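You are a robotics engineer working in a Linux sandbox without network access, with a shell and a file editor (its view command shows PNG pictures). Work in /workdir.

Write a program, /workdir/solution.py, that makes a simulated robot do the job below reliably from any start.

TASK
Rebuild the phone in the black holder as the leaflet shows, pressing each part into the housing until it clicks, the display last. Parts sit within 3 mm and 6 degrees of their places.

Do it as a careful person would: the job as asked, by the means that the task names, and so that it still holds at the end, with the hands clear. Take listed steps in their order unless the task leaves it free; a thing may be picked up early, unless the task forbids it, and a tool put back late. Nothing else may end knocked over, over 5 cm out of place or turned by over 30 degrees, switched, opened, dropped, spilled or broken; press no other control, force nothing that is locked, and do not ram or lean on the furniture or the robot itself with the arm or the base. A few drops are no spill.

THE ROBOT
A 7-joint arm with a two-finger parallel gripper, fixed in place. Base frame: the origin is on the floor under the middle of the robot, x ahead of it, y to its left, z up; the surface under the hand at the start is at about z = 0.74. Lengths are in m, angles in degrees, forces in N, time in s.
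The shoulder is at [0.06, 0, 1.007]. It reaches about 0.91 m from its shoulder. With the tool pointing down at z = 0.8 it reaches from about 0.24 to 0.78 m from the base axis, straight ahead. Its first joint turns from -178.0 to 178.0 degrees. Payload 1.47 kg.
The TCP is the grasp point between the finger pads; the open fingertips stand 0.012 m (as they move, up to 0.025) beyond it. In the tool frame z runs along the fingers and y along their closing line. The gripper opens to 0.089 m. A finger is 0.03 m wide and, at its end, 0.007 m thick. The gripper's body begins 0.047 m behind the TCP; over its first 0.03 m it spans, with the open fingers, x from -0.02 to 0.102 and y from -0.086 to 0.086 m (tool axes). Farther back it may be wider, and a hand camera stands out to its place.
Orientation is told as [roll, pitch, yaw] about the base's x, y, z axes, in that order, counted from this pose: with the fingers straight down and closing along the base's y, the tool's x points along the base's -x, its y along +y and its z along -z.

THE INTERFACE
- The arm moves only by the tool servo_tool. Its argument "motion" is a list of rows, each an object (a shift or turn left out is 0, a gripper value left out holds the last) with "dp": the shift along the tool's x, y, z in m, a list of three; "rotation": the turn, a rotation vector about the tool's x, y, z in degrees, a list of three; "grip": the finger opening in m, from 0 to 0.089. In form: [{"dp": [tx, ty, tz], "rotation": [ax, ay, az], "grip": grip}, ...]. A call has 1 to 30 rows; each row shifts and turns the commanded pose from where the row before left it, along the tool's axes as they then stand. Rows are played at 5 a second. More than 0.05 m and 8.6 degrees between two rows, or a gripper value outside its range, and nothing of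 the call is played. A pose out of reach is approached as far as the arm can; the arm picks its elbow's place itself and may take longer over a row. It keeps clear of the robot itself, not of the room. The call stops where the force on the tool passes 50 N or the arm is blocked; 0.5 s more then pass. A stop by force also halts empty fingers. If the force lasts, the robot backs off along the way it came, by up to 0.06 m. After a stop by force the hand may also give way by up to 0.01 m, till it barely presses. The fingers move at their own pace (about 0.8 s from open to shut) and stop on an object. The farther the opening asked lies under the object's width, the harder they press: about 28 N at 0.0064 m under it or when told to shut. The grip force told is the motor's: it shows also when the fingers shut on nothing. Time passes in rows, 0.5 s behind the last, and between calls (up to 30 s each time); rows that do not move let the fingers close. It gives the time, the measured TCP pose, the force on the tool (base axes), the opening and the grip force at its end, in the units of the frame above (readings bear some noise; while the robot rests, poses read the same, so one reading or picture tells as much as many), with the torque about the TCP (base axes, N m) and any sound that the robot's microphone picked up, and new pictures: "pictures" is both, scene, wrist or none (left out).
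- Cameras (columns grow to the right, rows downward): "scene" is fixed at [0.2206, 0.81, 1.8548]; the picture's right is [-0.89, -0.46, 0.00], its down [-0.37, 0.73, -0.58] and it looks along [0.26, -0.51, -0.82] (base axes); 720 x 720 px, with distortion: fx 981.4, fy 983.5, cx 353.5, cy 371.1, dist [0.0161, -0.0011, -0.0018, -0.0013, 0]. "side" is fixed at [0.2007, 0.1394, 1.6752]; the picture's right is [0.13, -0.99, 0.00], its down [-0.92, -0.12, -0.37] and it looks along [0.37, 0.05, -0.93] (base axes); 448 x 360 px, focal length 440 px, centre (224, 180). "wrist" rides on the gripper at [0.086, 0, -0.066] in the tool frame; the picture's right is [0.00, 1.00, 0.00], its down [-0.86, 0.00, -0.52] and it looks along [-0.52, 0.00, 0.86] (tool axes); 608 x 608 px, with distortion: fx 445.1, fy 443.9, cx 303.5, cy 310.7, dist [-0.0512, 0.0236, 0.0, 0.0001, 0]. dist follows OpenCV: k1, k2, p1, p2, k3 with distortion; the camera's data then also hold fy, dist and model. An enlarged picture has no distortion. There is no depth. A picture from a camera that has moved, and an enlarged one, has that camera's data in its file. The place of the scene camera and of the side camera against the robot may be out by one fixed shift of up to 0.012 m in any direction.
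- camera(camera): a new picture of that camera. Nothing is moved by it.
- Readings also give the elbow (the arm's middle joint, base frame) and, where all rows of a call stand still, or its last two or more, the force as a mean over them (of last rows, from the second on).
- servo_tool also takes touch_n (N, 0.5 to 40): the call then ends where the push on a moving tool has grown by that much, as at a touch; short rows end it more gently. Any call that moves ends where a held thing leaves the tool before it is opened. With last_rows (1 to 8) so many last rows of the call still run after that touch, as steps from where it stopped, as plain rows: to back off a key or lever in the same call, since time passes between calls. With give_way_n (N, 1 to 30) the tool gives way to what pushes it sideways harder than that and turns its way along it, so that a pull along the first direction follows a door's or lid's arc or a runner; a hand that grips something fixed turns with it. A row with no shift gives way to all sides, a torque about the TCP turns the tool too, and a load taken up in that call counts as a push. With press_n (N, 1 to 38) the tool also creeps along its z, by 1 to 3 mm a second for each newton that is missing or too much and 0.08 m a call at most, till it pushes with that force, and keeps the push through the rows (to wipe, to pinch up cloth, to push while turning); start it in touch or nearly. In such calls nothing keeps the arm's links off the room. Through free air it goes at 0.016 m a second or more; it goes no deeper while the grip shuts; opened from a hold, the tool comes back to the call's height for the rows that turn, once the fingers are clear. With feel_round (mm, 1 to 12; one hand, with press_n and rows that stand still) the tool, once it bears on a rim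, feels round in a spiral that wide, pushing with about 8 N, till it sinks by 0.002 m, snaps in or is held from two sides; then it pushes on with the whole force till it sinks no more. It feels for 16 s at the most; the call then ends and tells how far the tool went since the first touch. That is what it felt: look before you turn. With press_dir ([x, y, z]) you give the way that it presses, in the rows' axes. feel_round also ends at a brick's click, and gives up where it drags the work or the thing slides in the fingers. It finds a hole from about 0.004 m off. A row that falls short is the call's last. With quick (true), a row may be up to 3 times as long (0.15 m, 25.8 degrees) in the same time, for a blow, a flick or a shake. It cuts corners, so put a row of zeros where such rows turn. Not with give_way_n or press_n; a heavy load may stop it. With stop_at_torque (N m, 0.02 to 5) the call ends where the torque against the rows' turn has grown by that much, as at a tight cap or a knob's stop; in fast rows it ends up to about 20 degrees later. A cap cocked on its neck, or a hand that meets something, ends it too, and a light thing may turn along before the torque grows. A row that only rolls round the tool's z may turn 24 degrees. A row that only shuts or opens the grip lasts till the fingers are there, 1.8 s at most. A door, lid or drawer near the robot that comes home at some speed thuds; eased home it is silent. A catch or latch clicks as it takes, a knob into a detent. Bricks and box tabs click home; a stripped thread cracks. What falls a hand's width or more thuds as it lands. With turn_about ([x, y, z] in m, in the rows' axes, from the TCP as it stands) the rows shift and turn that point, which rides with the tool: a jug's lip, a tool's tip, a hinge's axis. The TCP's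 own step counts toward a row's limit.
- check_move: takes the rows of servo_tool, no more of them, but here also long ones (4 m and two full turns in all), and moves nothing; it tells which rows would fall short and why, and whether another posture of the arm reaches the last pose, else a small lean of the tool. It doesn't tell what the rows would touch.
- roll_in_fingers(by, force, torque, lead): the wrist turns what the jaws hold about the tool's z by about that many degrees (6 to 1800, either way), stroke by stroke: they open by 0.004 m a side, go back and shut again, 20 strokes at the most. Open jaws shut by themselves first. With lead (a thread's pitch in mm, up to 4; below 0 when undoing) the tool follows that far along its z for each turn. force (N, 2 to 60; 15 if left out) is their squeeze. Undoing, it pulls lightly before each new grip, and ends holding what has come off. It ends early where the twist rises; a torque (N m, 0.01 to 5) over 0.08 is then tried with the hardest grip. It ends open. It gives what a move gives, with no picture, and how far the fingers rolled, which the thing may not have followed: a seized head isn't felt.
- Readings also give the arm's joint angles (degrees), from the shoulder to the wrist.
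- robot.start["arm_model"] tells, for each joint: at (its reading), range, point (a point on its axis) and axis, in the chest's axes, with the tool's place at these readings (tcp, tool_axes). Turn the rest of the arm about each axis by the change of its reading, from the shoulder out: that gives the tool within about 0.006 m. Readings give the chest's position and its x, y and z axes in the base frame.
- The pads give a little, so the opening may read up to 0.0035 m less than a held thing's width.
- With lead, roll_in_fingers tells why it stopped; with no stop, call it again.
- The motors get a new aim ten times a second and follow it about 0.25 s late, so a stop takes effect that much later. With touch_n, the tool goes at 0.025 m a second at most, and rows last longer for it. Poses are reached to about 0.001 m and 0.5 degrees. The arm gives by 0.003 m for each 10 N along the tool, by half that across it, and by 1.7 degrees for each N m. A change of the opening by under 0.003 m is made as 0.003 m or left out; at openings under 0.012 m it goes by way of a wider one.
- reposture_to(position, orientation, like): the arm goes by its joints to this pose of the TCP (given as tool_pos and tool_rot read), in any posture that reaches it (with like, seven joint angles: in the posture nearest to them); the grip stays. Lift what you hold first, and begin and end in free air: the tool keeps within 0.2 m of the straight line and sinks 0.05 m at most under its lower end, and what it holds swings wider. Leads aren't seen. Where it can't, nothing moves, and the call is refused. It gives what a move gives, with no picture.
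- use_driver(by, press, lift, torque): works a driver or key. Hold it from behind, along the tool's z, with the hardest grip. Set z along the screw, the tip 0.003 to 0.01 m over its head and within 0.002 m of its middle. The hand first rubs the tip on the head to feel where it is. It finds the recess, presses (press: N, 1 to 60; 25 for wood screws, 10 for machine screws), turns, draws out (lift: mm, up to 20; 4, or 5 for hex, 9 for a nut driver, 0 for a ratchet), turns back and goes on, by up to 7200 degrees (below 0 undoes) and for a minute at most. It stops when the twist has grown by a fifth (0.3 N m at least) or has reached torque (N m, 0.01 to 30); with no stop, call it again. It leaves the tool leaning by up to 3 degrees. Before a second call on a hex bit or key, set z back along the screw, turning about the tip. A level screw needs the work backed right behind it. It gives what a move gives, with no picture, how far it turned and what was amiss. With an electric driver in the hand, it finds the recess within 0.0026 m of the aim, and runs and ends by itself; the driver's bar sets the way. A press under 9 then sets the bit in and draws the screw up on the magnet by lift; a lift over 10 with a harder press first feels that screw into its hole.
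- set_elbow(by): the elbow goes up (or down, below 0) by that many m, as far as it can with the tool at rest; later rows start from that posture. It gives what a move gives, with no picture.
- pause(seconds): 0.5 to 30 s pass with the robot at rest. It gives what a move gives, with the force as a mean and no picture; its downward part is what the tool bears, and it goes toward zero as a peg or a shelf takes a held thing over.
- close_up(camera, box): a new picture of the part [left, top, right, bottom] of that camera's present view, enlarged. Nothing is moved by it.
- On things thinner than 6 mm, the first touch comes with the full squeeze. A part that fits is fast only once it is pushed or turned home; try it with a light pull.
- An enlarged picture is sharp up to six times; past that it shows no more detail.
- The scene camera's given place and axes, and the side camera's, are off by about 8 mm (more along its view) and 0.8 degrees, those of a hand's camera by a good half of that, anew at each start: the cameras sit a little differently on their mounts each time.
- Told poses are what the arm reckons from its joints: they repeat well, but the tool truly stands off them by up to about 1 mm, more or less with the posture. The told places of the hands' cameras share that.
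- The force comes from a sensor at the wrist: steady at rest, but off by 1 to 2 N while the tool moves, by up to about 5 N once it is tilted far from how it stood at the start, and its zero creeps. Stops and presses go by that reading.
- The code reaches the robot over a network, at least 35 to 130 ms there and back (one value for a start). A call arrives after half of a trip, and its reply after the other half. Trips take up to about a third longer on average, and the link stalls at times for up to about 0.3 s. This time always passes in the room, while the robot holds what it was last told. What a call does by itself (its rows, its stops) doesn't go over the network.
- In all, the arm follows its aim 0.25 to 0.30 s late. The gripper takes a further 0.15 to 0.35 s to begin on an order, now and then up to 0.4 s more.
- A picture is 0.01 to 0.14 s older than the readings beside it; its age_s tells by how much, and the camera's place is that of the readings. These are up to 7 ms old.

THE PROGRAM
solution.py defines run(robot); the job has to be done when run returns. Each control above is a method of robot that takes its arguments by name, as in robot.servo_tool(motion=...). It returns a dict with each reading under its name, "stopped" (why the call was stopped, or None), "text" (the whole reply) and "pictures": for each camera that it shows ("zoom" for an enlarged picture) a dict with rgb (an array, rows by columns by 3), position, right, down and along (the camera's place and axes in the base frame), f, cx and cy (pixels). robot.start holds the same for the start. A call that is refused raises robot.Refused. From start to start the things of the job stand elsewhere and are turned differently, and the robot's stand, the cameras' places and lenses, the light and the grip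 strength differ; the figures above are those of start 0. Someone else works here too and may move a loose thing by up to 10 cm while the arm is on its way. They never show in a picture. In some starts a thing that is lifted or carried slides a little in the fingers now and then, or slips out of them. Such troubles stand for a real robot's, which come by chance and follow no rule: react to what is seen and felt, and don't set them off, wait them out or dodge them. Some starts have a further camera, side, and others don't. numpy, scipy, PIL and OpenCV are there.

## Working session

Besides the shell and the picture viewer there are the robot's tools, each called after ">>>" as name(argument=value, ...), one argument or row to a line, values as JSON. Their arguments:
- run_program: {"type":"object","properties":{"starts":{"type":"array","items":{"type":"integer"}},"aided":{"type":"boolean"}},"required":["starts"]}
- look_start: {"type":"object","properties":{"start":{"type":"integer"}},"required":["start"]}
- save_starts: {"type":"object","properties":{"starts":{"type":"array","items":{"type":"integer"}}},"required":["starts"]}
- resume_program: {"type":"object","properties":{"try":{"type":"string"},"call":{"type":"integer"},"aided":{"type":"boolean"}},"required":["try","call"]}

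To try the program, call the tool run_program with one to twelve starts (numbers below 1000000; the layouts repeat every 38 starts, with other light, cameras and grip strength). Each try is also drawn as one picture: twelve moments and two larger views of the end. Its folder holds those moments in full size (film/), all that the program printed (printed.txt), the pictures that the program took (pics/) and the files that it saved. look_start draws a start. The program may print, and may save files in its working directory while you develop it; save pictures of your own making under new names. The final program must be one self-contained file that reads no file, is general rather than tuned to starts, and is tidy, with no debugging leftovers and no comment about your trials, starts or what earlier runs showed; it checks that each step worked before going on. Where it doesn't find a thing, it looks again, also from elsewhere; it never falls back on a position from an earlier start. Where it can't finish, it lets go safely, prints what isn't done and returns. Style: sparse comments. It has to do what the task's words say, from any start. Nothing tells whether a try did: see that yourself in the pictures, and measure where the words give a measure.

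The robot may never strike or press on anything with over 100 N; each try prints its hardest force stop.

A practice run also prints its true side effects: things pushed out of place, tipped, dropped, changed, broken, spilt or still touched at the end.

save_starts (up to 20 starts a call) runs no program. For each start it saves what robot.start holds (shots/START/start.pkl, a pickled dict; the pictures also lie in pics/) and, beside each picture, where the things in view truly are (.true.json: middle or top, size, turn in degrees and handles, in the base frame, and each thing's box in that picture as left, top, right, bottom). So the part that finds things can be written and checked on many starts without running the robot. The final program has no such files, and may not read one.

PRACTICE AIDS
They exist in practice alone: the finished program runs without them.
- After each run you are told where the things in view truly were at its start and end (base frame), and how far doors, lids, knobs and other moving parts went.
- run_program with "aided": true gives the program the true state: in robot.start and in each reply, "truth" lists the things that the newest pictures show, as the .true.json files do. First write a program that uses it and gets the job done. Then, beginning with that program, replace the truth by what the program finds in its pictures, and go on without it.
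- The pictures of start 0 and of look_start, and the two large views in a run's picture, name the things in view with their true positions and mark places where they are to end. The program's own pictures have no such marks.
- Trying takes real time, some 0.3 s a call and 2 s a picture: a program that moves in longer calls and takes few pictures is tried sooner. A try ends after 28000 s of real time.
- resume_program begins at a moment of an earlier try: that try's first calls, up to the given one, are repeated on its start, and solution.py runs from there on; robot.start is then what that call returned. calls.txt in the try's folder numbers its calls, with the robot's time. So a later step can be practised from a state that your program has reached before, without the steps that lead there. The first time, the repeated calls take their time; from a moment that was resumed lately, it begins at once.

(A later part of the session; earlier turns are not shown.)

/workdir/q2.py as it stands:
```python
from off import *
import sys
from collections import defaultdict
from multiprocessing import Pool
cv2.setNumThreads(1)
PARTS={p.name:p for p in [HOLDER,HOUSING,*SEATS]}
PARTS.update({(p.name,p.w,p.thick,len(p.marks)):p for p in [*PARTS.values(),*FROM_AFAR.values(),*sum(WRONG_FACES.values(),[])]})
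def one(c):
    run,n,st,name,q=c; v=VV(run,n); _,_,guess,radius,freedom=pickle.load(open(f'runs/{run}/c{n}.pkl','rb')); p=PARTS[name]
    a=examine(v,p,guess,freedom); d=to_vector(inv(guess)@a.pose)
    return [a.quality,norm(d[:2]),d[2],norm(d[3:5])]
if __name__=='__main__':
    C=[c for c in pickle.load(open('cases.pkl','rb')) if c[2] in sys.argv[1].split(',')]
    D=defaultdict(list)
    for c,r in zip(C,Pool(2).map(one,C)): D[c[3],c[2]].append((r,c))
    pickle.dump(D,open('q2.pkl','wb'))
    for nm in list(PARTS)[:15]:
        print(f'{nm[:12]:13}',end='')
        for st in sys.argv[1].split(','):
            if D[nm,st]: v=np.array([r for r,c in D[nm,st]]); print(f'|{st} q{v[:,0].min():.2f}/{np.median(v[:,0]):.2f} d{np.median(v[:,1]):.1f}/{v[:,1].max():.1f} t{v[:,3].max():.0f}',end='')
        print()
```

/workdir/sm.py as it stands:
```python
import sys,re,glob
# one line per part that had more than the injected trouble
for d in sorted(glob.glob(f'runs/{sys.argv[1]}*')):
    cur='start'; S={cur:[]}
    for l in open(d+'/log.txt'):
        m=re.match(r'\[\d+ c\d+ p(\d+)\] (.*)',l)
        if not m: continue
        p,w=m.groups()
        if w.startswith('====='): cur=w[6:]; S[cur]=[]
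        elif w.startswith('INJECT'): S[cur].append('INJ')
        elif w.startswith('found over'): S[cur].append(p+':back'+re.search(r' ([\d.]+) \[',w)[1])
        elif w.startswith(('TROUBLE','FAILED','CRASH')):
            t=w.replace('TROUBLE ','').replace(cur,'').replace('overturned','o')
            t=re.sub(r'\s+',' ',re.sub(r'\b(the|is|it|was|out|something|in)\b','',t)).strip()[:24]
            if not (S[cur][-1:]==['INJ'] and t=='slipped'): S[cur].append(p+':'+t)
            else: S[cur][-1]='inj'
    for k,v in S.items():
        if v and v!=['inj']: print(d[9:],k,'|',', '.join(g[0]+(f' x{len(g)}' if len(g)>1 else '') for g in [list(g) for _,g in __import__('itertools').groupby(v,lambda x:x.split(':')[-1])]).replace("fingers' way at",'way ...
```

>>> run_program(
  starts=[4,8,11,14,29,30,35,1,2,3,5,7],
)

```text
start 4: the program ran to its end; ended at 994 s after 815 calls; force stops 0; side effects: none; picture: runs/032_start4/film.png
truly, at the start (base frame, m): phone housing middle [0.647, 0.33, 0.755], turned -72.0 degrees; main board middle [0.609, 0.481, 0.754], turned -72.0 degrees; flat battery middle [0.731, 0.545, 0.742], turned -159.0 degrees; main camera middle [0.549, -0.039, 0.754], turned -116.0 degrees; earpiece middle [0.49, -0.002, 0.754], turned -126.0 degrees; selfie camera middle [0.52, -0.086, 0.754], turned -127.0 degrees; loudspeaker middle [0.46, 0.111, 0.754], turned -117.0 degrees; charging module middle [0.423, 0.052, 0.754], turned -128.0 degrees; vibration motor middle [0.46, -0.048, 0.754], turned -122.0 degrees; shield can middle [0.53, 0.286, 0.753], turned -70.0 degrees; display link middle [0.515, 0.339, 0.753], turned -79.0 degrees; link cover middle [0.499, 0.391, 0.752], turned -71.0 degrees; motor bracket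 middle [0.483, 0.449, 0.752], turned -78.0 degrees; display panel middle [0.567, 0.046, 0.752], turned -124.0 degrees; large parts board middle [0.583, 0.39, 0.746], turned -74.0 degrees; small parts board middle [0.496, 0.018, 0.746], turned -122.0 degrees
truly, at the end (base frame, m): phone housing middle [0.61, 0.19, 0.757], turned -90.0 degrees; main board middle [0.612, 0.173, 0.758], turned -90.0 degrees; flat battery middle [0.612, 0.202, 0.758], turned -90.0 degrees; main camera middle [0.663, 0.171, 0.758], turned -90.0 degrees; earpiece middle [0.665, 0.191, 0.758], turned -89.0 degrees; loudspeaker middle [0.558, 0.173, 0.758], turned -90.0 degrees; charging module middle [0.558, 0.194, 0.758], turned -90.0 degrees; shield can middle [0.604, 0.173, 0.76], turned -91.0 degrees; link cover middle [0.64, 0.173, 0.761], turned -91.0 degrees; motor bracket middle [0.558, 0.201, 0.76], turned 90.0 degrees; display panel middle [0.61, 0.19, 0.762], turned -90.0 degrees; large parts board middle [0.583, 0.39, 0.746], turned -74.0 degrees; small parts board middle [0.496, 0.018, 0.746], turned -122.0 degrees; phone leaflet middle [0.875, 0.183, 0.873], turned -92.0 degrees
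Trying again: the battery did not go in.
Trying again: the selfie camera did not go in.
Trying again: the overturned selfie camera is not where it was seen.
Trying again: the overturned selfie camera slipped out.
Trying again: the overturned selfie camera slipped out.
Trying again: the overturned selfie camera is not where it was seen.
Trying again: the overturned selfie camera is not where it was seen.
The phone is rebuilt.

start 8: the program ran to its end; ended at 782 s after 578 calls; force stops 0; side effects: none; picture: runs/032_start8/film.png
truly, at the start (base frame, m): phone housing middle [0.636, 0.363, 0.755], turned -93.0 degrees; main board middle [0.654, 0.517, 0.754], turned -93.0 degrees; flat battery middle [0.77, 0.13, 0.742], turned 139.0 degrees; main camera middle [0.653, 0.034, 0.754], turned -86.0 degrees; earpiece middle [0.583, 0.036, 0.754], turned -96.0 degrees; selfie camera middle [0.651, -0.021, 0.754], turned -97.0 degrees; loudspeaker middle [0.5, 0.118, 0.754], turned -87.0 degrees; charging module middle [0.498, 0.048, 0.754], turned -98.0 degrees; vibration motor middle [0.581, -0.019, 0.754], turned -92.0 degrees; shield can middle [0.51, 0.364, 0.753], turned -91.0 degrees; display link middle [0.515, 0.419, 0.753], turned -100.0 degrees; link cover middle [0.52, 0.473, 0.752], turned -92.0 degrees; motor bracket middle [0.525, 0.533, 0.752], turned -99.0 degrees; display panel middle [0.625, 0.117, 0.752], turned -94.0 degrees
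truly, at the end (base frame, m): phone housing middle [0.66, 0.24, 0.757], turned -90.0 degrees; main board middle [0.662, 0.222, 0.758], turned -90.0 degrees; flat battery middle [0.662, 0.251, 0.758], turned -90.0 degrees; main camera middle [0.713, 0.22, 0.758], turned 90.0 degrees; earpiece middle [0.715, 0.241, 0.758], turned -89.0 degrees; loudspeaker middle [0.608, 0.223, 0.758], turned -90.0 degrees; charging module middle [0.608, 0.244, 0.758], turned -91.0 degrees; shield can middle [0.654, 0.222, 0.76], turned -90.0 degrees; link cover middle [0.69, 0.222, 0.761], turned -91.0 degrees; motor bracket middle [0.608, 0.251, 0.76], turned 90.0 degrees; display panel middle [0.66, 0.24, 0.762], turned -90.0 degrees; small parts board middle [0.579, 0.056, 0.746], turned -92.0 degrees; large parts board middle [0.598, 0.442, 0.746], turned -95.0 degrees; phone leaflet middle [0.933, 0.181, 0.873], turned -90.0 degrees
The phone is rebuilt.

start 11: the program ran to its end; ended at 785 s after 568 calls; force stops 0; side effects: none; picture: runs/032_start11/film.png
truly, at the start (base frame, m): phone housing middle [0.384, -0.525, 0.755], turned -167.0 degrees; main board middle [0.537, -0.501, 0.754], turned -167.0 degrees; flat battery middle [0.607, -0.474, 0.745], turned 123.0 degrees; main camera middle [-0.012, -0.524, 0.754], turned 158.0 degrees; earpiece middle [0.021, -0.462, 0.754], turned 148.0 degrees; selfie camera middle [-0.061, -0.498, 0.754], turned 147.0 degrees; loudspeaker middle [0.131, -0.424, 0.754], turned 157.0 degrees; charging module middle [0.069, -0.392, 0.754], turned 146.0 degrees; vibration motor middle [-0.028, -0.436, 0.754], turned 152.0 degrees; shield can middle [0.351, -0.404, 0.753], turned -165.0 degrees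; display link middle [0.405, -0.394, 0.753], turned -174.0 degrees; link cover middle [0.459, -0.384, 0.752], turned -166.0 degrees; motor bracket middle [0.518, -0.372, 0.752], turned -173.0 degrees; display panel middle [0.075, -0.536, 0.752], turned 150.0 degrees; small parts board middle [0.041, -0.467, 0.746], turned 152.0 degrees; red cased phone middle [-0.375, -0.576, 0.797], turned -180.0 degrees
truly, at the end (base frame, m): phone housing middle [0.24, -0.56, 0.757], turned 180.0 degrees; main board middle [0.223, -0.563, 0.758], turned 180.0 degrees; flat battery middle [0.252, -0.563, 0.758], turned 180.0 degrees; main camera middle [0.221, -0.614, 0.758], turned 179.0 degrees; earpiece middle [0.241, -0.615, 0.758], turned 0.0 degrees; loudspeaker middle [0.223, -0.509, 0.758], turned 180.0 degrees; charging module middle [0.244, -0.509, 0.758], turned -179.0 degrees; shield can middle [0.223, -0.555, 0.76], turned -179.0 degrees; link cover middle [0.223, -0.591, 0.761], turned -179.0 degrees; motor bracket middle [0.251, -0.509, 0.76], turned 0.0 degrees; display panel middle [0.24, -0.56, 0.762], turned 180.0 degrees; phone leaflet middle [0.33, -0.77, 0.873], turned 172.0 degrees; small parts board middle [0.041, -0.467, 0.746], turned 152.0 degrees; large parts board middle [0.449, -0.467, 0.746], turned -169.0 degrees
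The phone is rebuilt.

start 14: the program ran to its end; ended at 862 s after 624 calls; force stops 0; side effects: none; picture: runs/032_start14/film.png
truly, at the start (base frame, m): phone housing middle [0.566, 0.354, 0.755], turned -81.0 degrees; main board middle [0.553, 0.509, 0.754], turned -81.0 degrees; flat battery middle [0.541, 0.52, 0.756], turned 132.0 degrees; main camera middle [0.605, -0.014, 0.754], turned -82.0 degrees; earpiece middle [0.535, -0.017, 0.754], turned -92.0 degrees; selfie camera middle [0.607, -0.069, 0.754], turned -93.0 degrees; loudspeaker middle [0.447, 0.059, 0.754], turned -83.0 degrees; charging module middle [0.449, -0.01, 0.754], turned -94.0 degrees; vibration motor middle [0.537, -0.072, 0.754], turned -88.0 degrees; shield can middle [0.443, 0.33, 0.753], turned -79.0 degrees; display link middle [0.437, 0.384, 0.753], turned -88.0 degrees; link cover middle [0.43, 0.439, 0.752], turned -80.0 degrees; motor bracket middle [0.423, 0.499, 0.752], turned -87.0 degrees; display panel middle [0.571, 0.067, 0.752], turned -90.0 degrees; large parts board middle [0.512, 0.424, 0.746], turned -83.0 degrees; phone clip middle [0.516, 0.638, 0.788], turned -90.0 degrees
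truly, at the end (base frame, m): phone housing middle [0.61, 0.19, 0.757], turned -90.0 degrees; main board middle [0.612, 0.172, 0.758], turned -90.0 degrees; flat battery middle [0.612, 0.201, 0.758], turned -90.0 degrees; main camera middle [0.663, 0.17, 0.758], turned 91.0 degrees; earpiece middle [0.665, 0.191, 0.758], turned -90.0 degrees; loudspeaker middle [0.558, 0.173, 0.758], turned -90.0 degrees; charging module middle [0.558, 0.194, 0.758], turned -90.0 degrees; shield can middle [0.604, 0.172, 0.76], turned -91.0 degrees; display link middle [0.64, 0.172, 0.759], turned -90.0 degrees; link cover middle [0.64, 0.172, 0.761], turned -88.0 degrees; motor bracket middle [0.558, 0.201, 0.76], turned 89.0 degrees; display panel middle [0.61, 0.19, 0.762], turned -90.0 degrees; small parts board middle [0.529, 0.003, 0.746], turned -88.0 degrees; phone leaflet middle [0.88, 0.303, 0.873], turned -91.0 degrees; large parts board middle [0.512, 0.423, 0.746], turned -84.0 degrees
Trying again: the battery is not where it was seen.
The phone is rebuilt.

start 29: the program ran to its end; ended at 834 s after 648 calls; force stops 0; side effects: none; picture: runs/032_start29/film.png
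truly, at the start (base frame, m): phone housing middle [0.69, 0.28, 0.755], turned -63.0 degrees; main board middle [0.628, 0.423, 0.754], turned -63.0 degrees; flat battery middle [0.638, 0.01, 0.757], turned 180.0 degrees; main camera middle [0.708, -0.129, 0.754], turned -92.0 degrees; earpiece middle [0.639, -0.119, 0.754], turned -102.0 degrees; selfie camera middle [0.7, -0.183, 0.754], turned -103.0 degrees; loudspeaker middle [0.566, -0.028, 0.754], turned -93.0 degrees; charging module middle [0.556, -0.097, 0.754], turned -104.0 degrees; vibration motor middle [0.631, -0.174, 0.754], turned -98.0 degrees; shield can middle [0.581, 0.218, 0.753], turned -61.0 degrees; display link middle [0.558, 0.268, 0.753], turned -70.0 degrees; link cover middle [0.534, 0.317, 0.752], turned -62.0 degrees; motor bracket middle [0.509, 0.372, 0.752], turned -69.0 degrees; display panel middle [0.69, -0.044, 0.752], turned -100.0 degrees
truly, at the end (base frame, m): phone housing middle [0.66, 0.09, 0.757], turned -90.0 degrees; main board middle [0.662, 0.073, 0.758], turned -90.0 degrees; flat battery middle [0.662, 0.102, 0.758], turned -90.0 degrees; main camera middle [0.713, 0.071, 0.758], turned 90.0 degrees; earpiece middle [0.715, 0.091, 0.758], turned -90.0 degrees; loudspeaker middle [0.608, 0.073, 0.758], turned 91.0 degrees; charging module middle [0.608, 0.094, 0.758], turned -91.0 degrees; shield can middle [0.654, 0.073, 0.76], turned -90.0 degrees; display link middle [0.69, 0.073, 0.759], turned -90.0 degrees; link cover middle [0.69, 0.073, 0.761], turned 90.0 degrees; motor bracket middle [0.608, 0.101, 0.76], turned -90.0 degrees; display panel middle [0.66, 0.09, 0.762], turned -90.0 degrees; small parts board middle [0.637, -0.099, 0.746], turned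 -98.0 degrees; phone leaflet middle [0.902, 0.061, 0.873], turned -90.0 degrees; large parts board middle [0.617, 0.329, 0.746], turned -65.0 degrees
Trying again: the vibration motor did not go in.
Trying again: the overturned vibration motor is not where it was seen.
Trying again: the vibration motor slipped out.
The phone is rebuilt.

start 30: the program ran to its end; ended at 870 s after 663 calls; force stops 0; side effects: none; picture: runs/032_start30/film.png
truly, at the start (base frame, m): phone housing middle [0.668, 0.29, 0.755], turned -103.0 degrees; main board middle [0.712, 0.439, 0.754], turned -103.0 degrees; flat battery middle [0.611, 0.425, 0.752], turned 118.0 degrees; main camera middle [0.667, -0.115, 0.754], turned -101.0 degrees; earpiece middle [0.6, -0.095, 0.754], turned -111.0 degrees; selfie camera middle [0.651, -0.168, 0.754], turned -112.0 degrees; loudspeaker middle [0.542, 0.007, 0.754], turned -102.0 degrees; charging module middle [0.522, -0.06, 0.754], turned -113.0 degrees; vibration motor middle [0.584, -0.147, 0.754], turned -107.0 degrees; shield can middle [0.545, 0.312, 0.753], turned -101.0 degrees; display link middle [0.559, 0.365, 0.753], turned -110.0 degrees; link cover middle [0.572, 0.418, 0.752], turned -101.0 degrees; motor bracket middle [0.588, 0.476, 0.752], turned -109.0 degrees; display panel middle [0.662, -0.028, 0.752], turned -109.0 degrees; small parts board middle [0.601, -0.074, 0.746], turned -107.0 degrees
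truly, at the end (base frame, m): phone housing middle [0.66, 0.14, 0.757], turned -90.0 degrees; main board middle [0.662, 0.122, 0.758], turned -90.0 degrees; flat battery middle [0.662, 0.151, 0.758], turned -90.0 degrees; main camera middle [0.713, 0.121, 0.758], turned -90.0 degrees; earpiece middle [0.715, 0.141, 0.758], turned 90.0 degrees; loudspeaker middle [0.608, 0.123, 0.758], turned -90.0 degrees; charging module middle [0.608, 0.144, 0.758], turned -90.0 degrees; shield can middle [0.654, 0.122, 0.76], turned -90.0 degrees; motor bracket middle [0.608, 0.151, 0.76], turned 90.0 degrees; display panel middle [0.66, 0.14, 0.762], turned -90.0 degrees; phone leaflet middle [0.909, 0.131, 0.873], turned -91.0 degrees; small parts board middle [0.601, -0.074, 0.746], turned -107.0 degrees; large parts board middle [0.644, 0.374, 0.746], turned -105.0 degrees
The phone is rebuilt.

start 35: the program ran to its end; ended at 792 s after 586 calls; force stops 0; side effects: none; picture: runs/032_start35/film.png
truly, at the start (base frame, m): phone housing middle [0.645, 0.291, 0.755], turned -89.0 degrees; main board middle [0.651, 0.446, 0.754], turned -89.0 degrees; flat battery middle [0.503, 0.201, 0.742], turned 78.0 degrees; main camera middle [0.664, -0.012, 0.754], turned -86.0 degrees; earpiece middle [0.594, -0.01, 0.754], turned -96.0 degrees; selfie camera middle [0.662, -0.067, 0.754], turned -97.0 degrees; loudspeaker middle [0.511, 0.073, 0.754], turned -87.0 degrees; charging module middle [0.509, 0.003, 0.754], turned -98.0 degrees; vibration motor middle [0.592, -0.065, 0.754], turned -92.0 degrees; shield can middle [0.52, 0.282, 0.753], turned -87.0 degrees; display link middle [0.52, 0.337, 0.753], turned -96.0 degrees; link cover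 middle [0.521, 0.392, 0.752], turned -88.0 degrees; motor bracket middle [0.521, 0.452, 0.752], turned -95.0 degrees; display panel middle [0.636, 0.071, 0.752], turned -94.0 degrees; small parts board middle [0.59, 0.011, 0.746], turned -92.0 degrees; green wide plug middle [0.482, -0.363, 0.744], turned -90.0 degrees
truly, at the end (base frame, m): phone housing middle [0.66, 0.19, 0.757], turned -90.0 degrees; main board middle [0.662, 0.172, 0.758], turned -90.0 degrees; flat battery middle [0.662, 0.201, 0.758], turned -90.0 degrees; main camera middle [0.713, 0.17, 0.758], turned 90.0 degrees; earpiece middle [0.715, 0.191, 0.758], turned -91.0 degrees; loudspeaker middle [0.608, 0.173, 0.758], turned -90.0 degrees; charging module middle [0.608, 0.194, 0.758], turned -90.0 degrees; shield can middle [0.654, 0.172, 0.76], turned -90.0 degrees; link cover middle [0.69, 0.172, 0.761], turned -92.0 degrees; motor bracket middle [0.608, 0.201, 0.76], turned 90.0 degrees; display panel middle [0.66, 0.19, 0.762], turned -90.0 degrees; large parts board middle [0.6, 0.367, 0.746], turned -91.0 degrees; small parts board middle [0.59, 0.011, 0.746], turned -92.0 degrees; phone leaflet middle [0.898, 0.072, 0.873], turned -95.0 degrees
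Trying again: the display slipped out.
The phone is rebuilt.

start 1: the program ran to its end; ended at 975 s after 761 calls; force stops 0; side effects: none; picture: runs/032_start1/film.png
truly, at the start (base frame, m): phone housing middle [0.463, -0.533, 0.755], turned -156.0 degrees; main board middle [0.609, -0.479, 0.754], turned -156.0 degrees; flat battery middle [0.582, -0.526, 0.752], turned 55.0 degrees; main camera middle [0.037, -0.645, 0.754], turned -167.0 degrees; earpiece middle [0.028, -0.576, 0.754], turned -177.0 degrees; selfie camera middle [-0.017, -0.652, 0.754], turned -178.0 degrees; loudspeaker middle [0.097, -0.481, 0.754], turned -168.0 degrees; charging module middle [0.028, -0.49, 0.754], turned -179.0 degrees; vibration motor middle [-0.026, -0.583, 0.754], turned -173.0 degrees; shield can middle [0.407, -0.421, 0.753], turned -154.0 degrees; display link middle [0.458, -0.4, 0.753], turned -163.0 degrees; link cover middle [0.509, -0.38, 0.752], turned -155.0 degrees; motor bracket middle [0.565, -0.357, 0.752], turned -162.0 degrees; display panel middle [0.115, -0.605, 0.752], turned -175.0 degrees; large parts board middle [0.516, -0.463, 0.746], turned -158.0 degrees; small parts board middle [0.048, -0.568, 0.746], turned -173.0 degrees
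truly, at the end (base frame, m): phone housing middle [0.29, -0.56, 0.757], turned 180.0 degrees; main board middle [0.272, -0.562, 0.758], turned 180.0 degrees; flat battery middle [0.301, -0.562, 0.758], turned 180.0 degrees; main camera middle [0.27, -0.613, 0.758], turned 0.0 degrees; earpiece middle [0.291, -0.615, 0.758], turned -179.0 degrees; loudspeaker middle [0.273, -0.508, 0.758], turned 179.0 degrees; charging module middle [0.294, -0.508, 0.758], turned -180.0 degrees; shield can middle [0.272, -0.554, 0.76], turned -180.0 degrees; display link middle [0.272, -0.59, 0.759], turned 179.0 degrees; link cover middle [0.272, -0.59, 0.761], turned -179.0 degrees; motor bracket middle [0.301, -0.508, 0.76], turned 1.0 degrees; display panel middle [0.29, -0.56, 0.762], turned 180.0 degrees; phone leaflet middle [0.218, -0.826, 0.873], turned -179.0 degrees; small parts board middle [0.048, -0.568, 0.746], turned -173.0 degrees; large parts board middle [0.515, -0.463, 0.746], turned -158.0 degrees
Trying again: the housing slipped out.
Trying again: the housing did not go in.
Trying again: the loudspeaker slipped out.
Trying again: the overturned loudspeaker is not where it was seen.
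Trying again: the overturned loudspeaker slipped out.
Trying again: the overturned loudspeaker is not where it was seen.
Trying again: the overturned loudspeaker is not where it was seen.
The phone is rebuilt.

start 2: the program ran to its end; ended at 833 s after 633 calls; force stops 0; side effects: none; picture: runs/032_start2/film.png
truly, at the start (base frame, m): phone housing middle [0.672, 0.243, 0.755], turned -109.0 degrees; main board middle [0.733, 0.385, 0.754], turned -109.0 degrees; flat battery middle [0.786, 0.413, 0.75], turned 126.0 degrees; main camera middle [0.701, -0.145, 0.754], turned -77.0 degrees; earpiece middle [0.632, -0.153, 0.754], turned -87.0 degrees; selfie camera middle [0.708, -0.2, 0.754], turned -88.0 degrees; loudspeaker middle [0.538, -0.083, 0.754], turned -78.0 degrees; charging module middle [0.546, -0.153, 0.754], turned -89.0 degrees; vibration motor middle [0.638, -0.208, 0.754], turned -83.0 degrees; shield can middle [0.552, 0.278, 0.753], turned -107.0 degrees; display link middle [0.572, 0.33, 0.753], turned -116.0 degrees; link cover middle [0.592, 0.381, 0.752], turned -108.0 degrees; motor bracket middle [0.613, 0.437, 0.752], turned -115.0 degrees; display panel middle [0.662, -0.067, 0.752], turned -85.0 degrees; green wide plug middle [0.482, -0.463, 0.744], turned -90.0 degrees; small parts board middle [0.625, -0.134, 0.746], turned -83.0 degrees
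truly, at the end (base frame, m): phone housing middle [0.66, 0.09, 0.757], turned -90.0 degrees; main board middle [0.662, 0.073, 0.758], turned -90.0 degrees; flat battery middle [0.662, 0.102, 0.758], turned -90.0 degrees; loudspeaker middle [0.608, 0.073, 0.758], turned 90.0 degrees; charging module middle [0.608, 0.094, 0.758], turned -91.0 degrees; shield can middle [0.654, 0.073, 0.76], turned 90.0 degrees; display link middle [0.69, 0.073, 0.759], turned -88.0 degrees; link cover middle [0.69, 0.073, 0.761], turned -89.0 degrees; motor bracket middle [0.608, 0.101, 0.76], turned 90.0 degrees; display panel middle [0.66, 0.09, 0.762], turned -90.0 degrees; phone leaflet middle [0.929, 0.09, 0.873], turned -90.0 degrees; small parts board middle [0.625, -0.134, 0.746], turned -83.0 degrees; large parts board middle [0.657, 0.329, 0.746], turned -111.0 degrees
Trying again: the battery is not where it was seen.
The phone is rebuilt.

start 3: the program ran to its end; ended at 798 s after 596 calls; force stops 0; side effects: none; picture: runs/032_start3/film.png
truly, at the start (base frame, m): phone housing middle [0.444, -0.525, 0.755], turned 161.0 degrees; main board middle [0.587, -0.585, 0.754], turned 161.0 degrees; flat battery middle [0.304, -0.666, 0.742], turned 89.0 degrees; main camera middle [0.007, -0.544, 0.754], turned 159.0 degrees; earpiece middle [0.039, -0.482, 0.754], turned 149.0 degrees; selfie camera middle [-0.042, -0.519, 0.754], turned 148.0 degrees; loudspeaker middle [0.149, -0.442, 0.754], turned 158.0 degrees; charging module middle [0.087, -0.41, 0.754], turned 147.0 degrees; vibration motor middle [-0.01, -0.457, 0.754], turned 153.0 degrees; shield can middle [0.48, -0.404, 0.753], turned 163.0 degrees; display link middle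 [0.531, -0.424, 0.753], turned 154.0 degrees; link cover middle [0.582, -0.444, 0.752], turned 162.0 degrees; motor bracket middle [0.638, -0.466, 0.752], turned 155.0 degrees; display panel middle [0.094, -0.555, 0.752], turned 151.0 degrees
truly, at the end (base frame, m): phone housing middle [0.29, -0.56, 0.757], turned 180.0 degrees; main board middle [0.272, -0.562, 0.758], turned 180.0 degrees; flat battery middle [0.301, -0.562, 0.758], turned 180.0 degrees; main camera middle [0.27, -0.613, 0.758], turned 180.0 degrees; earpiece middle [0.291, -0.615, 0.758], turned 179.0 degrees; loudspeaker middle [0.273, -0.508, 0.758], turned 180.0 degrees; charging module middle [0.294, -0.508, 0.758], turned 178.0 degrees; shield can middle [0.272, -0.554, 0.76], turned -179.0 degrees; display link middle [0.272, -0.59, 0.759], turned 179.0 degrees; link cover middle [0.272, -0.59, 0.761], turned -179.0 degrees; motor bracket middle [0.301, -0.508, 0.76], turned 0.0 degrees; display panel middle [0.29, -0.56, 0.762], turned 180.0 degrees; phone leaflet middle [0.304, -0.793, 0.873], turned 179.0 degrees; small parts board middle [0.059, -0.486, 0.746], turned 153.0 degrees; large parts board middle [0.53, -0.51, 0.746], turned 159.0 degrees
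The phone is rebuilt.

start 5: the program ran to its end; ended at 794 s after 588 calls; force stops 0; side effects: none; picture: runs/032_start5/film.png
truly, at the start (base frame, m): phone housing middle [0.288, -0.617, 0.755], turned -179.0 degrees; main board middle [0.443, -0.626, 0.754], turned -179.0 degrees; flat battery middle [0.253, -0.297, 0.742], turned 77.0 degrees; main camera middle [-0.011, -0.645, 0.754], turned -159.0 degrees; earpiece middle [-0.029, -0.577, 0.754], turned -169.0 degrees; selfie camera middle [-0.064, -0.659, 0.754], turned -170.0 degrees; loudspeaker middle [0.026, -0.474, 0.754], turned -160.0 degrees; charging module middle [-0.042, -0.492, 0.754], turned -171.0 degrees; vibration motor middle [-0.082, -0.591, 0.754], turned -165.0 degrees; shield can middle [0.282, -0.492, 0.753], turned -177.0 degrees; display link middle [0.337, -0.493, 0.753], turned 174.0 degrees; link cover middle [0.391, -0.495, 0.752], turned -179.0 degrees; motor bracket middle [0.451, -0.496, 0.752], turned 175.0 degrees; display panel middle [0.061, -0.594, 0.752], turned -167.0 degrees; large parts board middle [0.365, -0.574, 0.746], turned 179.0 degrees; small parts board middle [-0.011, -0.567, 0.746], turned -165.0 degrees
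truly, at the end (base frame, m): phone housing middle [0.19, -0.56, 0.757], turned 180.0 degrees; main board middle [0.172, -0.562, 0.758], turned -180.0 degrees; flat battery middle [0.201, -0.562, 0.758], turned 180.0 degrees; main camera middle [0.17, -0.613, 0.758], turned 2.0 degrees; earpiece middle [0.191, -0.615, 0.758], turned -2.0 degrees; loudspeaker middle [0.173, -0.508, 0.758], turned -1.0 degrees; charging module middle [0.194, -0.508, 0.758], turned -178.0 degrees; shield can middle [0.172, -0.554, 0.76], turned -180.0 degrees; display link middle [0.172, -0.59, 0.759], turned -178.0 degrees; link cover middle [0.172, -0.59, 0.761], turned 176.0 degrees; motor bracket middle [0.201, -0.508, 0.76], turned 0.0 degrees; display panel middle [0.19, -0.56, 0.762], turned -180.0 degrees; large parts board middle [0.364, -0.574, 0.746], turned 178.0 degrees; small parts board middle [-0.011, -0.567, 0.746], turned -165.0 degrees; phone leaflet middle [0.19, -0.829, 0.873], turned 180.0 degrees
Trying again: the shield can did not go in.
The phone is rebuilt.

start 7: the program ran to its end; ended at 834 s after 615 calls; force stops 0; side effects: none; picture: runs/032_start7/film.png
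truly, at the start (base frame, m): phone housing middle [0.394, -0.516, 0.755], turned -177.0 degrees; main board middle [0.549, -0.518, 0.754], turned -177.0 degrees; flat battery middle [0.157, -0.604, 0.757], turned 58.0 degrees; main camera middle [0.026, -0.647, 0.754], turned -177.0 degrees; earpiece middle [0.029, -0.577, 0.754], turned 173.0 degrees; selfie camera middle [-0.029, -0.645, 0.754], turned 172.0 degrees; loudspeaker middle [0.113, -0.496, 0.754], turned -178.0 degrees; charging module middle [0.043, -0.493, 0.754], turned 171.0 degrees; vibration motor middle [-0.026, -0.575, 0.754], turned 177.0 degrees; shield can middle [0.382, -0.391, 0.753], turned -175.0 degrees; display link middle [0.436, -0.39, 0.753], turned 176.0 degrees; link cover middle [0.491, -0.389, 0.752], turned -176.0 degrees; motor bracket middle [0.551, -0.388, 0.752], turned 177.0 degrees; display panel middle [0.109, -0.621, 0.752], turned 175.0 degrees; large parts board middle [0.468, -0.47, 0.746], turned -179.0 degrees; small parts board middle [0.049, -0.573, 0.746], turned 177.0 degrees
truly, at the end (base frame, m): phone housing middle [0.24, -0.56, 0.757], turned 180.0 degrees; main board middle [0.222, -0.562, 0.758], turned 180.0 degrees; flat battery middle [0.251, -0.562, 0.758], turned 180.0 degrees; loudspeaker middle [0.223, -0.508, 0.758], turned -180.0 degrees; shield can middle [0.222, -0.554, 0.76], turned 180.0 degrees; link cover middle [0.222, -0.59, 0.761], turned 179.0 degrees; motor bracket middle [0.251, -0.508, 0.76], turned 0.0 degrees; display panel middle [0.24, -0.56, 0.762], turned 180.0 degrees; small parts board middle [0.049, -0.573, 0.746], turned 177.0 degrees; phone leaflet middle [0.296, -0.829, 0.873], turned 180.0 degrees; large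 parts board middle [0.468, -0.47, 0.746], turned -179.0 degrees
Trying again: the battery slipped out.
Trying again: the vibration motor is not where it was seen.
The phone is rebuilt.
```

```bash
cd /workdir && python sm.py 032; cat lg.py q5.py mo.py; python lg.py 032_start4 . battery | cut -c1-230; python lg.py 032_start4 . "selfie camera" | cut -c1-200 | head -40
```

```text
start1 housing | 31:slipped, 32:misplaced
start1 loudspeaker | 95:slipped, 105:back20, 106:o gone, 117:back18, 119:o slipped, 133:back20, 134:o gone, 142:back20, 143:o gone, 157:back4.6
start14 battery | 45:gone
start2 survey | 26:battery gone
start29 vibration motor | 78:misplaced, 105:back11, 106:o gone, 110:slipped
start35 display | 127:slipped
start4 battery | 49:misplaced
start4 selfie camera | 69:misplaced, 78:back10, 79:o gone, 88:back10, 90:o slipped, 99:back10, 101:o slipped, 149:back10, 150:o gone, 158:back4.6, 159:o gone
start5 shield can | 103:misplaced
start7 survey | 28:battery slipped
start7 vibration motor | 78:gone
import sys,re
run=sys.argv[1]; pat=sys.argv[2] if len(sys.argv)>2 else '.'; sec=sys.argv[3] if len(sys.argv)>3 else None
cur='start'
for l in open(f'runs/{run}/log.txt'):
    if '=====' in l: cur=l.split('===== ')[1].strip()
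    if (sec is None or re.fullmatch(sec,cur)) and re.search(pat,l): print(re.sub(r'-?0\.0\b(?!\d)','0',l.rstrip()).replace(', ',' ')[:200])
# q5.py RUN n ... : redo sight on saved cases and draw
from q2 import *
import off
ims=[]
for a in sys.argv[1:]:
    if '_' in a: run=a; continue
    v=VV(run,a)
    try: c=pickle.load(open(f'runs/{run}/c{a}.pkl','rb'))
    except Exception: c=['none']
    im=(255*(v.rgb/255)**.75).astype(np.uint8)
    if c[0]=='sight':
        _,nm,guess,radius,freedom=c; p=PARTS[nm]; found=[examine(v,p,guess,freedom)]
        if found[0].quality<.7 and radius>4: found+=[examine(v,p,h.pose,freedom) for h in candidates(v,p,level(guess),radius,2)]
        s=max(found,key=lambda f:f.quality); print(run,a,nm,round(s.quality,2),to_vector(inv(guess)@s.pose)); im=draw(v,p,s.pose)
    elif c[0]=='scan':
        for nm in c[1]:
            for h in candidates(v,PARTS[nm],c[2],c[3],4):
                u=tuple(v.project(h.pose[:3,3]).astype(int)); cv2.circle(im,u,16,(255,0,255),1); cv2.putText(im,f'{h.quality:.2f}',(u[0]+16,u[1]),0,.7,(255,0,255),2)
    cv2.putText(im,run[4:]+' '+a,(5,25),0,.9,(255,0,0),2); ims.append(im)
k=500 if len(ims)<=2 else 380 if len(ims)<=8 else 300
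montage([cv2.resize(i,(k,k),interpolation=cv2.INTER_AREA) for i in ims],min(len(ims),4 if len(ims)<=8 else 6),'m.png')
import sys,re
run=sys.argv[1]; R=[tuple(map(int,a.split('-'))) for a in sys.argv[2:]]
for m in open(f'runs/{run}/moves.txt'):
    k=int(re.search(r' c(\d+)',m)[1])
    if any(a<=k<=b for a,b in R): print(re.sub(r'stopped in row \d+: ','',re.sub(r'\s+',' ',m))[:140])
[146 c116 p42] ===== battery
[146 c116 p42] plan battery [100.02 [180 -12.0 54 1 10]] [731.55 544.23 739.3 -0.15 0.31 -158.99]
[159 c122 p43] sight battery [[0.86 [0.22 -0.71 1.17 0.26 0.27 -0.02]]]
[159 c122 p43] plan battery [95.27 [180 -12.0 54 1 10]] [731.09 544.81 740.46 0 0 -159.01]
[162 c125 p44] sight battery [[0.79 [-0.11 0.08 -0.04 -0.11 0.24 0]]]
[166 c128 p44] depth 3.89 3.23 [2.9 3.96 0.39]
[171 c132 p45] sight battery [[0.88 [-1.14 0.31 -0.32 0.11 0.21 -0.06]]]
[180 c137 p46] phone [-0.32 0.01 0.03 0 0 0.18] 0.99 0.41
[180 c138 p47] sight battery [[0.9 [0.15 -0.35 -0.57 -0.33 -0.21 -0.02]]]
[180 c138 p47] over [0.15 0.11 6.84 -0.33 -0.37 -0.26]
[182 c140 p48] sight battery [[0.87 [0 0.18 0.03 -0.17 -0.05 0.12]]]
[182 c140 p48] over [0.1 0.19 5.78 -0.26 -0.01 -0.16]
[184 c141 p48] put [-0.3 -0.21 1.68 -0.26 -0.01 -0.16]
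[187 c144 p49] sight battery [[0.75 [-0.93 -0.35 1.41 2.61 4.8 -0.45]]]
[187 c144 p49] TROUBLE misplaced
[187 c144 p49] plan battery [11.64 [180 0 0 1 10]] [611.84 202.38 758.46 5.83 1.72 -90.41]
[192 c148 p50] sight battery [[0.77 [0.22 -0.16 -0.74 -1.05 -10.62 1.82]]]
[192 c148 p50] plan battery [17.24 [180 0 12 1 10]] [611.72 202.23 757.7 -3.34 -5.83 -88.77]
[198 c154 p51] sight battery [[0.74 [1.31 -0.03 -0.54 -1.05 3.65 -0.87]]]
[203 c157 p51] depth 4.03 2.25 [-0.07 -0.01 0.1]
[207 c161 p52] sight battery [[0.96 [-0.83 0 -0.5 -0.24 2.33 -0.35]]]
[210 c164 p53] phone [-0.28 -0.55 0.64 0 0 -0.08] 0.8 0.46
[210 c165 p54] sight battery [[0.84 [-0.19 -0.07 0.51 0.13 -0.13 0.11]]]
[210 c165 p54] over [0.5 -0.11 8.19 -0.15 -0.11 0.08]
[216 c170 p55] sight battery [[0.71 [-1.86 -0.24 0.43 1.69 -6.39 1.43]]]
[216 c170 p55] over [-1.86 -0.42 6.32 1.64 -6.5 1.49]
[217 c172 p56] sight battery [[0.79 [1.86 0.03 -1.26 -1.81 6.3 -1.54]]]
[217 c172 p56] over [1.97 -0.16 4.9 -1.95 6.32 -1.45]
[220 c175 p57] sight battery [[0.77 [0.13 0.06 0.38 0.08 0.11 0.09]]]
[220 c175 p57] over [0.02 0.14 6.44 0.21 0.01 -0.04]
[223 c176 p57] put [0.12 0.14 0.84 0.21 0.01 -0.04]
[225 c179 p58] sight battery [[0.77 [0.33 0.19 -0.46 0.26 0.88 0.09]]]
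[237 c185 p58] felt 0.91
[242 c189 p58] push [1.37 0.12 1.8 0.25 0.15 -0.02] [-3.68 -1.66 15.24] True
[244 c191 p58] ===== selfie camera
[244 c191 p58] plan selfie camera [8.87 [180 0 0 1 10]] [518.99 -85.92 752.37 0 0 -127.26]
[250 c195 p59] sight selfie camera [[0.98 [-0.41 0.3 0.3 0 0 -0.13]]]
[254 c197 p59] touch 0.12 8.33
[255 c198 p59] plan selfie camera [8.87 [180 0 0 1 10]] [519.54 -85.7 752.79 0 0 -127.38]
[258 c201 p60] sight selfie camera [[1.0 [-0.12 0.05 0 0 0 0.13]]]
[265 c206 p60] depth 4.59 2.4 [0.16 -0.26 -0.01]
[268 c209 p61] sight selfie camera [[0.91 [0.4 -0.32 0 0 0 0.01]]]
[274 c212 p62] phone [-0.23 -0.06 -0.3 0 0 -0.13] 0.9 0.38
[274 c213 p63] sight selfie camera [[0.89 [-0.28 -0.21 0 0 0 0.11]]]
[274 c213 p63] over [-0.85 -0.55 8.4 -0.2 0.1 0.1]
[282 c220 p64] sight selfie camera [[0.52 [0.25 0.42 0 0 0 -0.04]]]
[282 c220 p64] over [0.33 0.57 6.5 0 0 -0.1]
[285 c223 p65] sight selfie camera [[0.86 [-0.23 -0.02 0 0 0 0.27]]]
[285 c223 p65] over [-0.44 0.27 6.5 0.3 0.1 0.4]
[290 c227 p66] sight selfie camera [[0.45 [0.3 -0.02 0 0 0 0.19]]]
[290 c227 p66] over [0.49 -0.23 6.6 0.1 -0.2 -0.1]
[298 c234 p67] sight selfie camera [[0.49 [-5.05 -0.18 0 0 0 -0.37]]]
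[298 c234 p67] over [-5.14 -0.13 6.4 -0.2 0 -0.1]
[305 c240 p68] sight selfie camera [[0.21 [2.15 0.27 0 0 0 -0.5]]]
[305 c240 p68] over [-0.17 -0.02 6.52 0 0.3 -0.1]
[307 c241 p68] put [0.13 -0.21 4.02 0 0.3 -0.2]
[310 c244 p69] sight selfie camera [[0.47 [-1.3 -0.75 0 0 0 0.09]] [0.07 [-8.54 4.47 0 0 0 -40.9]] [0.14 [-8.71 -6.51 0 0 0 -46.11]]]
[315 c247 p69] felt 3.21
[323 c254 p69] push [0.34 1.21 1.5 -1.15 0.1 0.04] [-7.66 -2.54 26.15] False
[326 c256 p69] TROUBLE misplaced
[332 c261 p71] sight selfie camera [[0.92 [-0.46 -0.99 -3.88 -12.31 0.4 -9.81]]]
[332 c262 p72] sight selfie camera [[0.21 [0.52 0.46 -0.62 0 0 -1.42]] [0.2 [0.47 -0.87 -1.34 0 0 -1.16]]]
[332 c263 p73] sight selfie camera [[0.17 [0.98 0.96 -0.25 0 0 -0.34]] [0.17 [0.94 1.27 -0.98 0 0 -25.21]]]
[332 c264 p74] sight selfie camera [[0.13 [-3.42 2.32 0.92 0 0 -6.39]] [0.94 [3.92 6.65 -6.14 -12.64 7.12 -29.6]] [0.16 [6.19 -2.1 0.18 0 0 -30]]]
[332 c265 p75] sight selfie camera [[0.14 [-2.0 0.09 -0.58 0 0 5.56]] [0.95 [5.03 6.31 -11.04 -14.38 4.51 -19.38]] [0.13 [8.23 -1.94 -1.18 0 0 41.68]]]
[332 c266 p76] sight selfie camera [[0.1 [-0.47 -0.09 -0.66 0 0 -0.31]]]
[332 c267 p77] sight overturned selfie camera [[1.0 [-1.57 -2.01 22.03 -6.13 -15.71 -0.8]]]
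[332 c268 p78] sight overturned selfie camera [[0.87 [-0.6 1.29 12.09 4.63 -13.34 1.48]]]
[332 c268 p78] found overturned selfie camera 10 [624.28 172.77 762.55 -6.83 -14.05 -88.11]
[332 c268 p78] plan overturned selfie camera [18.16 [180 -1.0 60 1 10]] [624.28 172.77 762.55 -6.83 -14.05 -88.11]
[342 c271 p79] sight overturned selfie camera [[0.49 [1.12 -0.65 1.46 0 0 -1.59]] [0.85 [-3.72 -0.72 -11.13 7.71 19.21 -3.06]] [0.47 [1.75 -12.43 0.69 -4.62 13.34 -1.43]]]
[342 c271 p79] TROUBLE the overturned selfie camera is not where it was seen
[351 c277 p81] sight selfie camera [[0.79 [-0.36 0.11 -3.87 0 0 -3.35]]]
[351 c278 p82] sight selfie camera [[0.23 [0.15 0.04 -0.11 0 0 -1.65]] [0.25 [0.17 0.58 -0.56 0 0 -1.73]]]
```

```bash
cd /workdir && python q5.py 032_start4 49 55 63 64 66 67 69 71
```

```text
032_start4 49 ('battery', 32, 4.6, 2) 0.75 [-0.93 -0.35  1.37  2.56  4.79 -0.45]
032_start4 55 ('battery', 32, 4.6, 2) 0.7 [-1.96 -0.22  0.53  1.72 -6.3   1.46]
032_start4 63 ('selfie camera', 10, 4.6, 0) 0.89 [-0.28 -0.21  0.    0.   -0.    0.1 ]
032_start4 64 ('selfie camera', 10, 4.6, 0) 0.48 [ 0.24  0.42  0.    0.   -0.   -0.02]
032_start4 66 ('selfie camera', 10, 4.6, 0) 0.45 [ 0.3  -0.01  0.   -0.   -0.    0.2 ]
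032_start4 67 ('selfie camera', 10, 4.6, 0) 0.49 [-5.05 -0.2   0.    0.    0.   -0.33]
032_start4 69 ('selfie camera', 10, 4.6, 0) 0.5 [-3.01 -0.75  0.    0.    0.    0.06]
032_start4 71 ('selfie camera', 10, 4.6, 1) 0.87 [  0.68  -1.2    8.83  -5.8  -11.22  -9.86]
```

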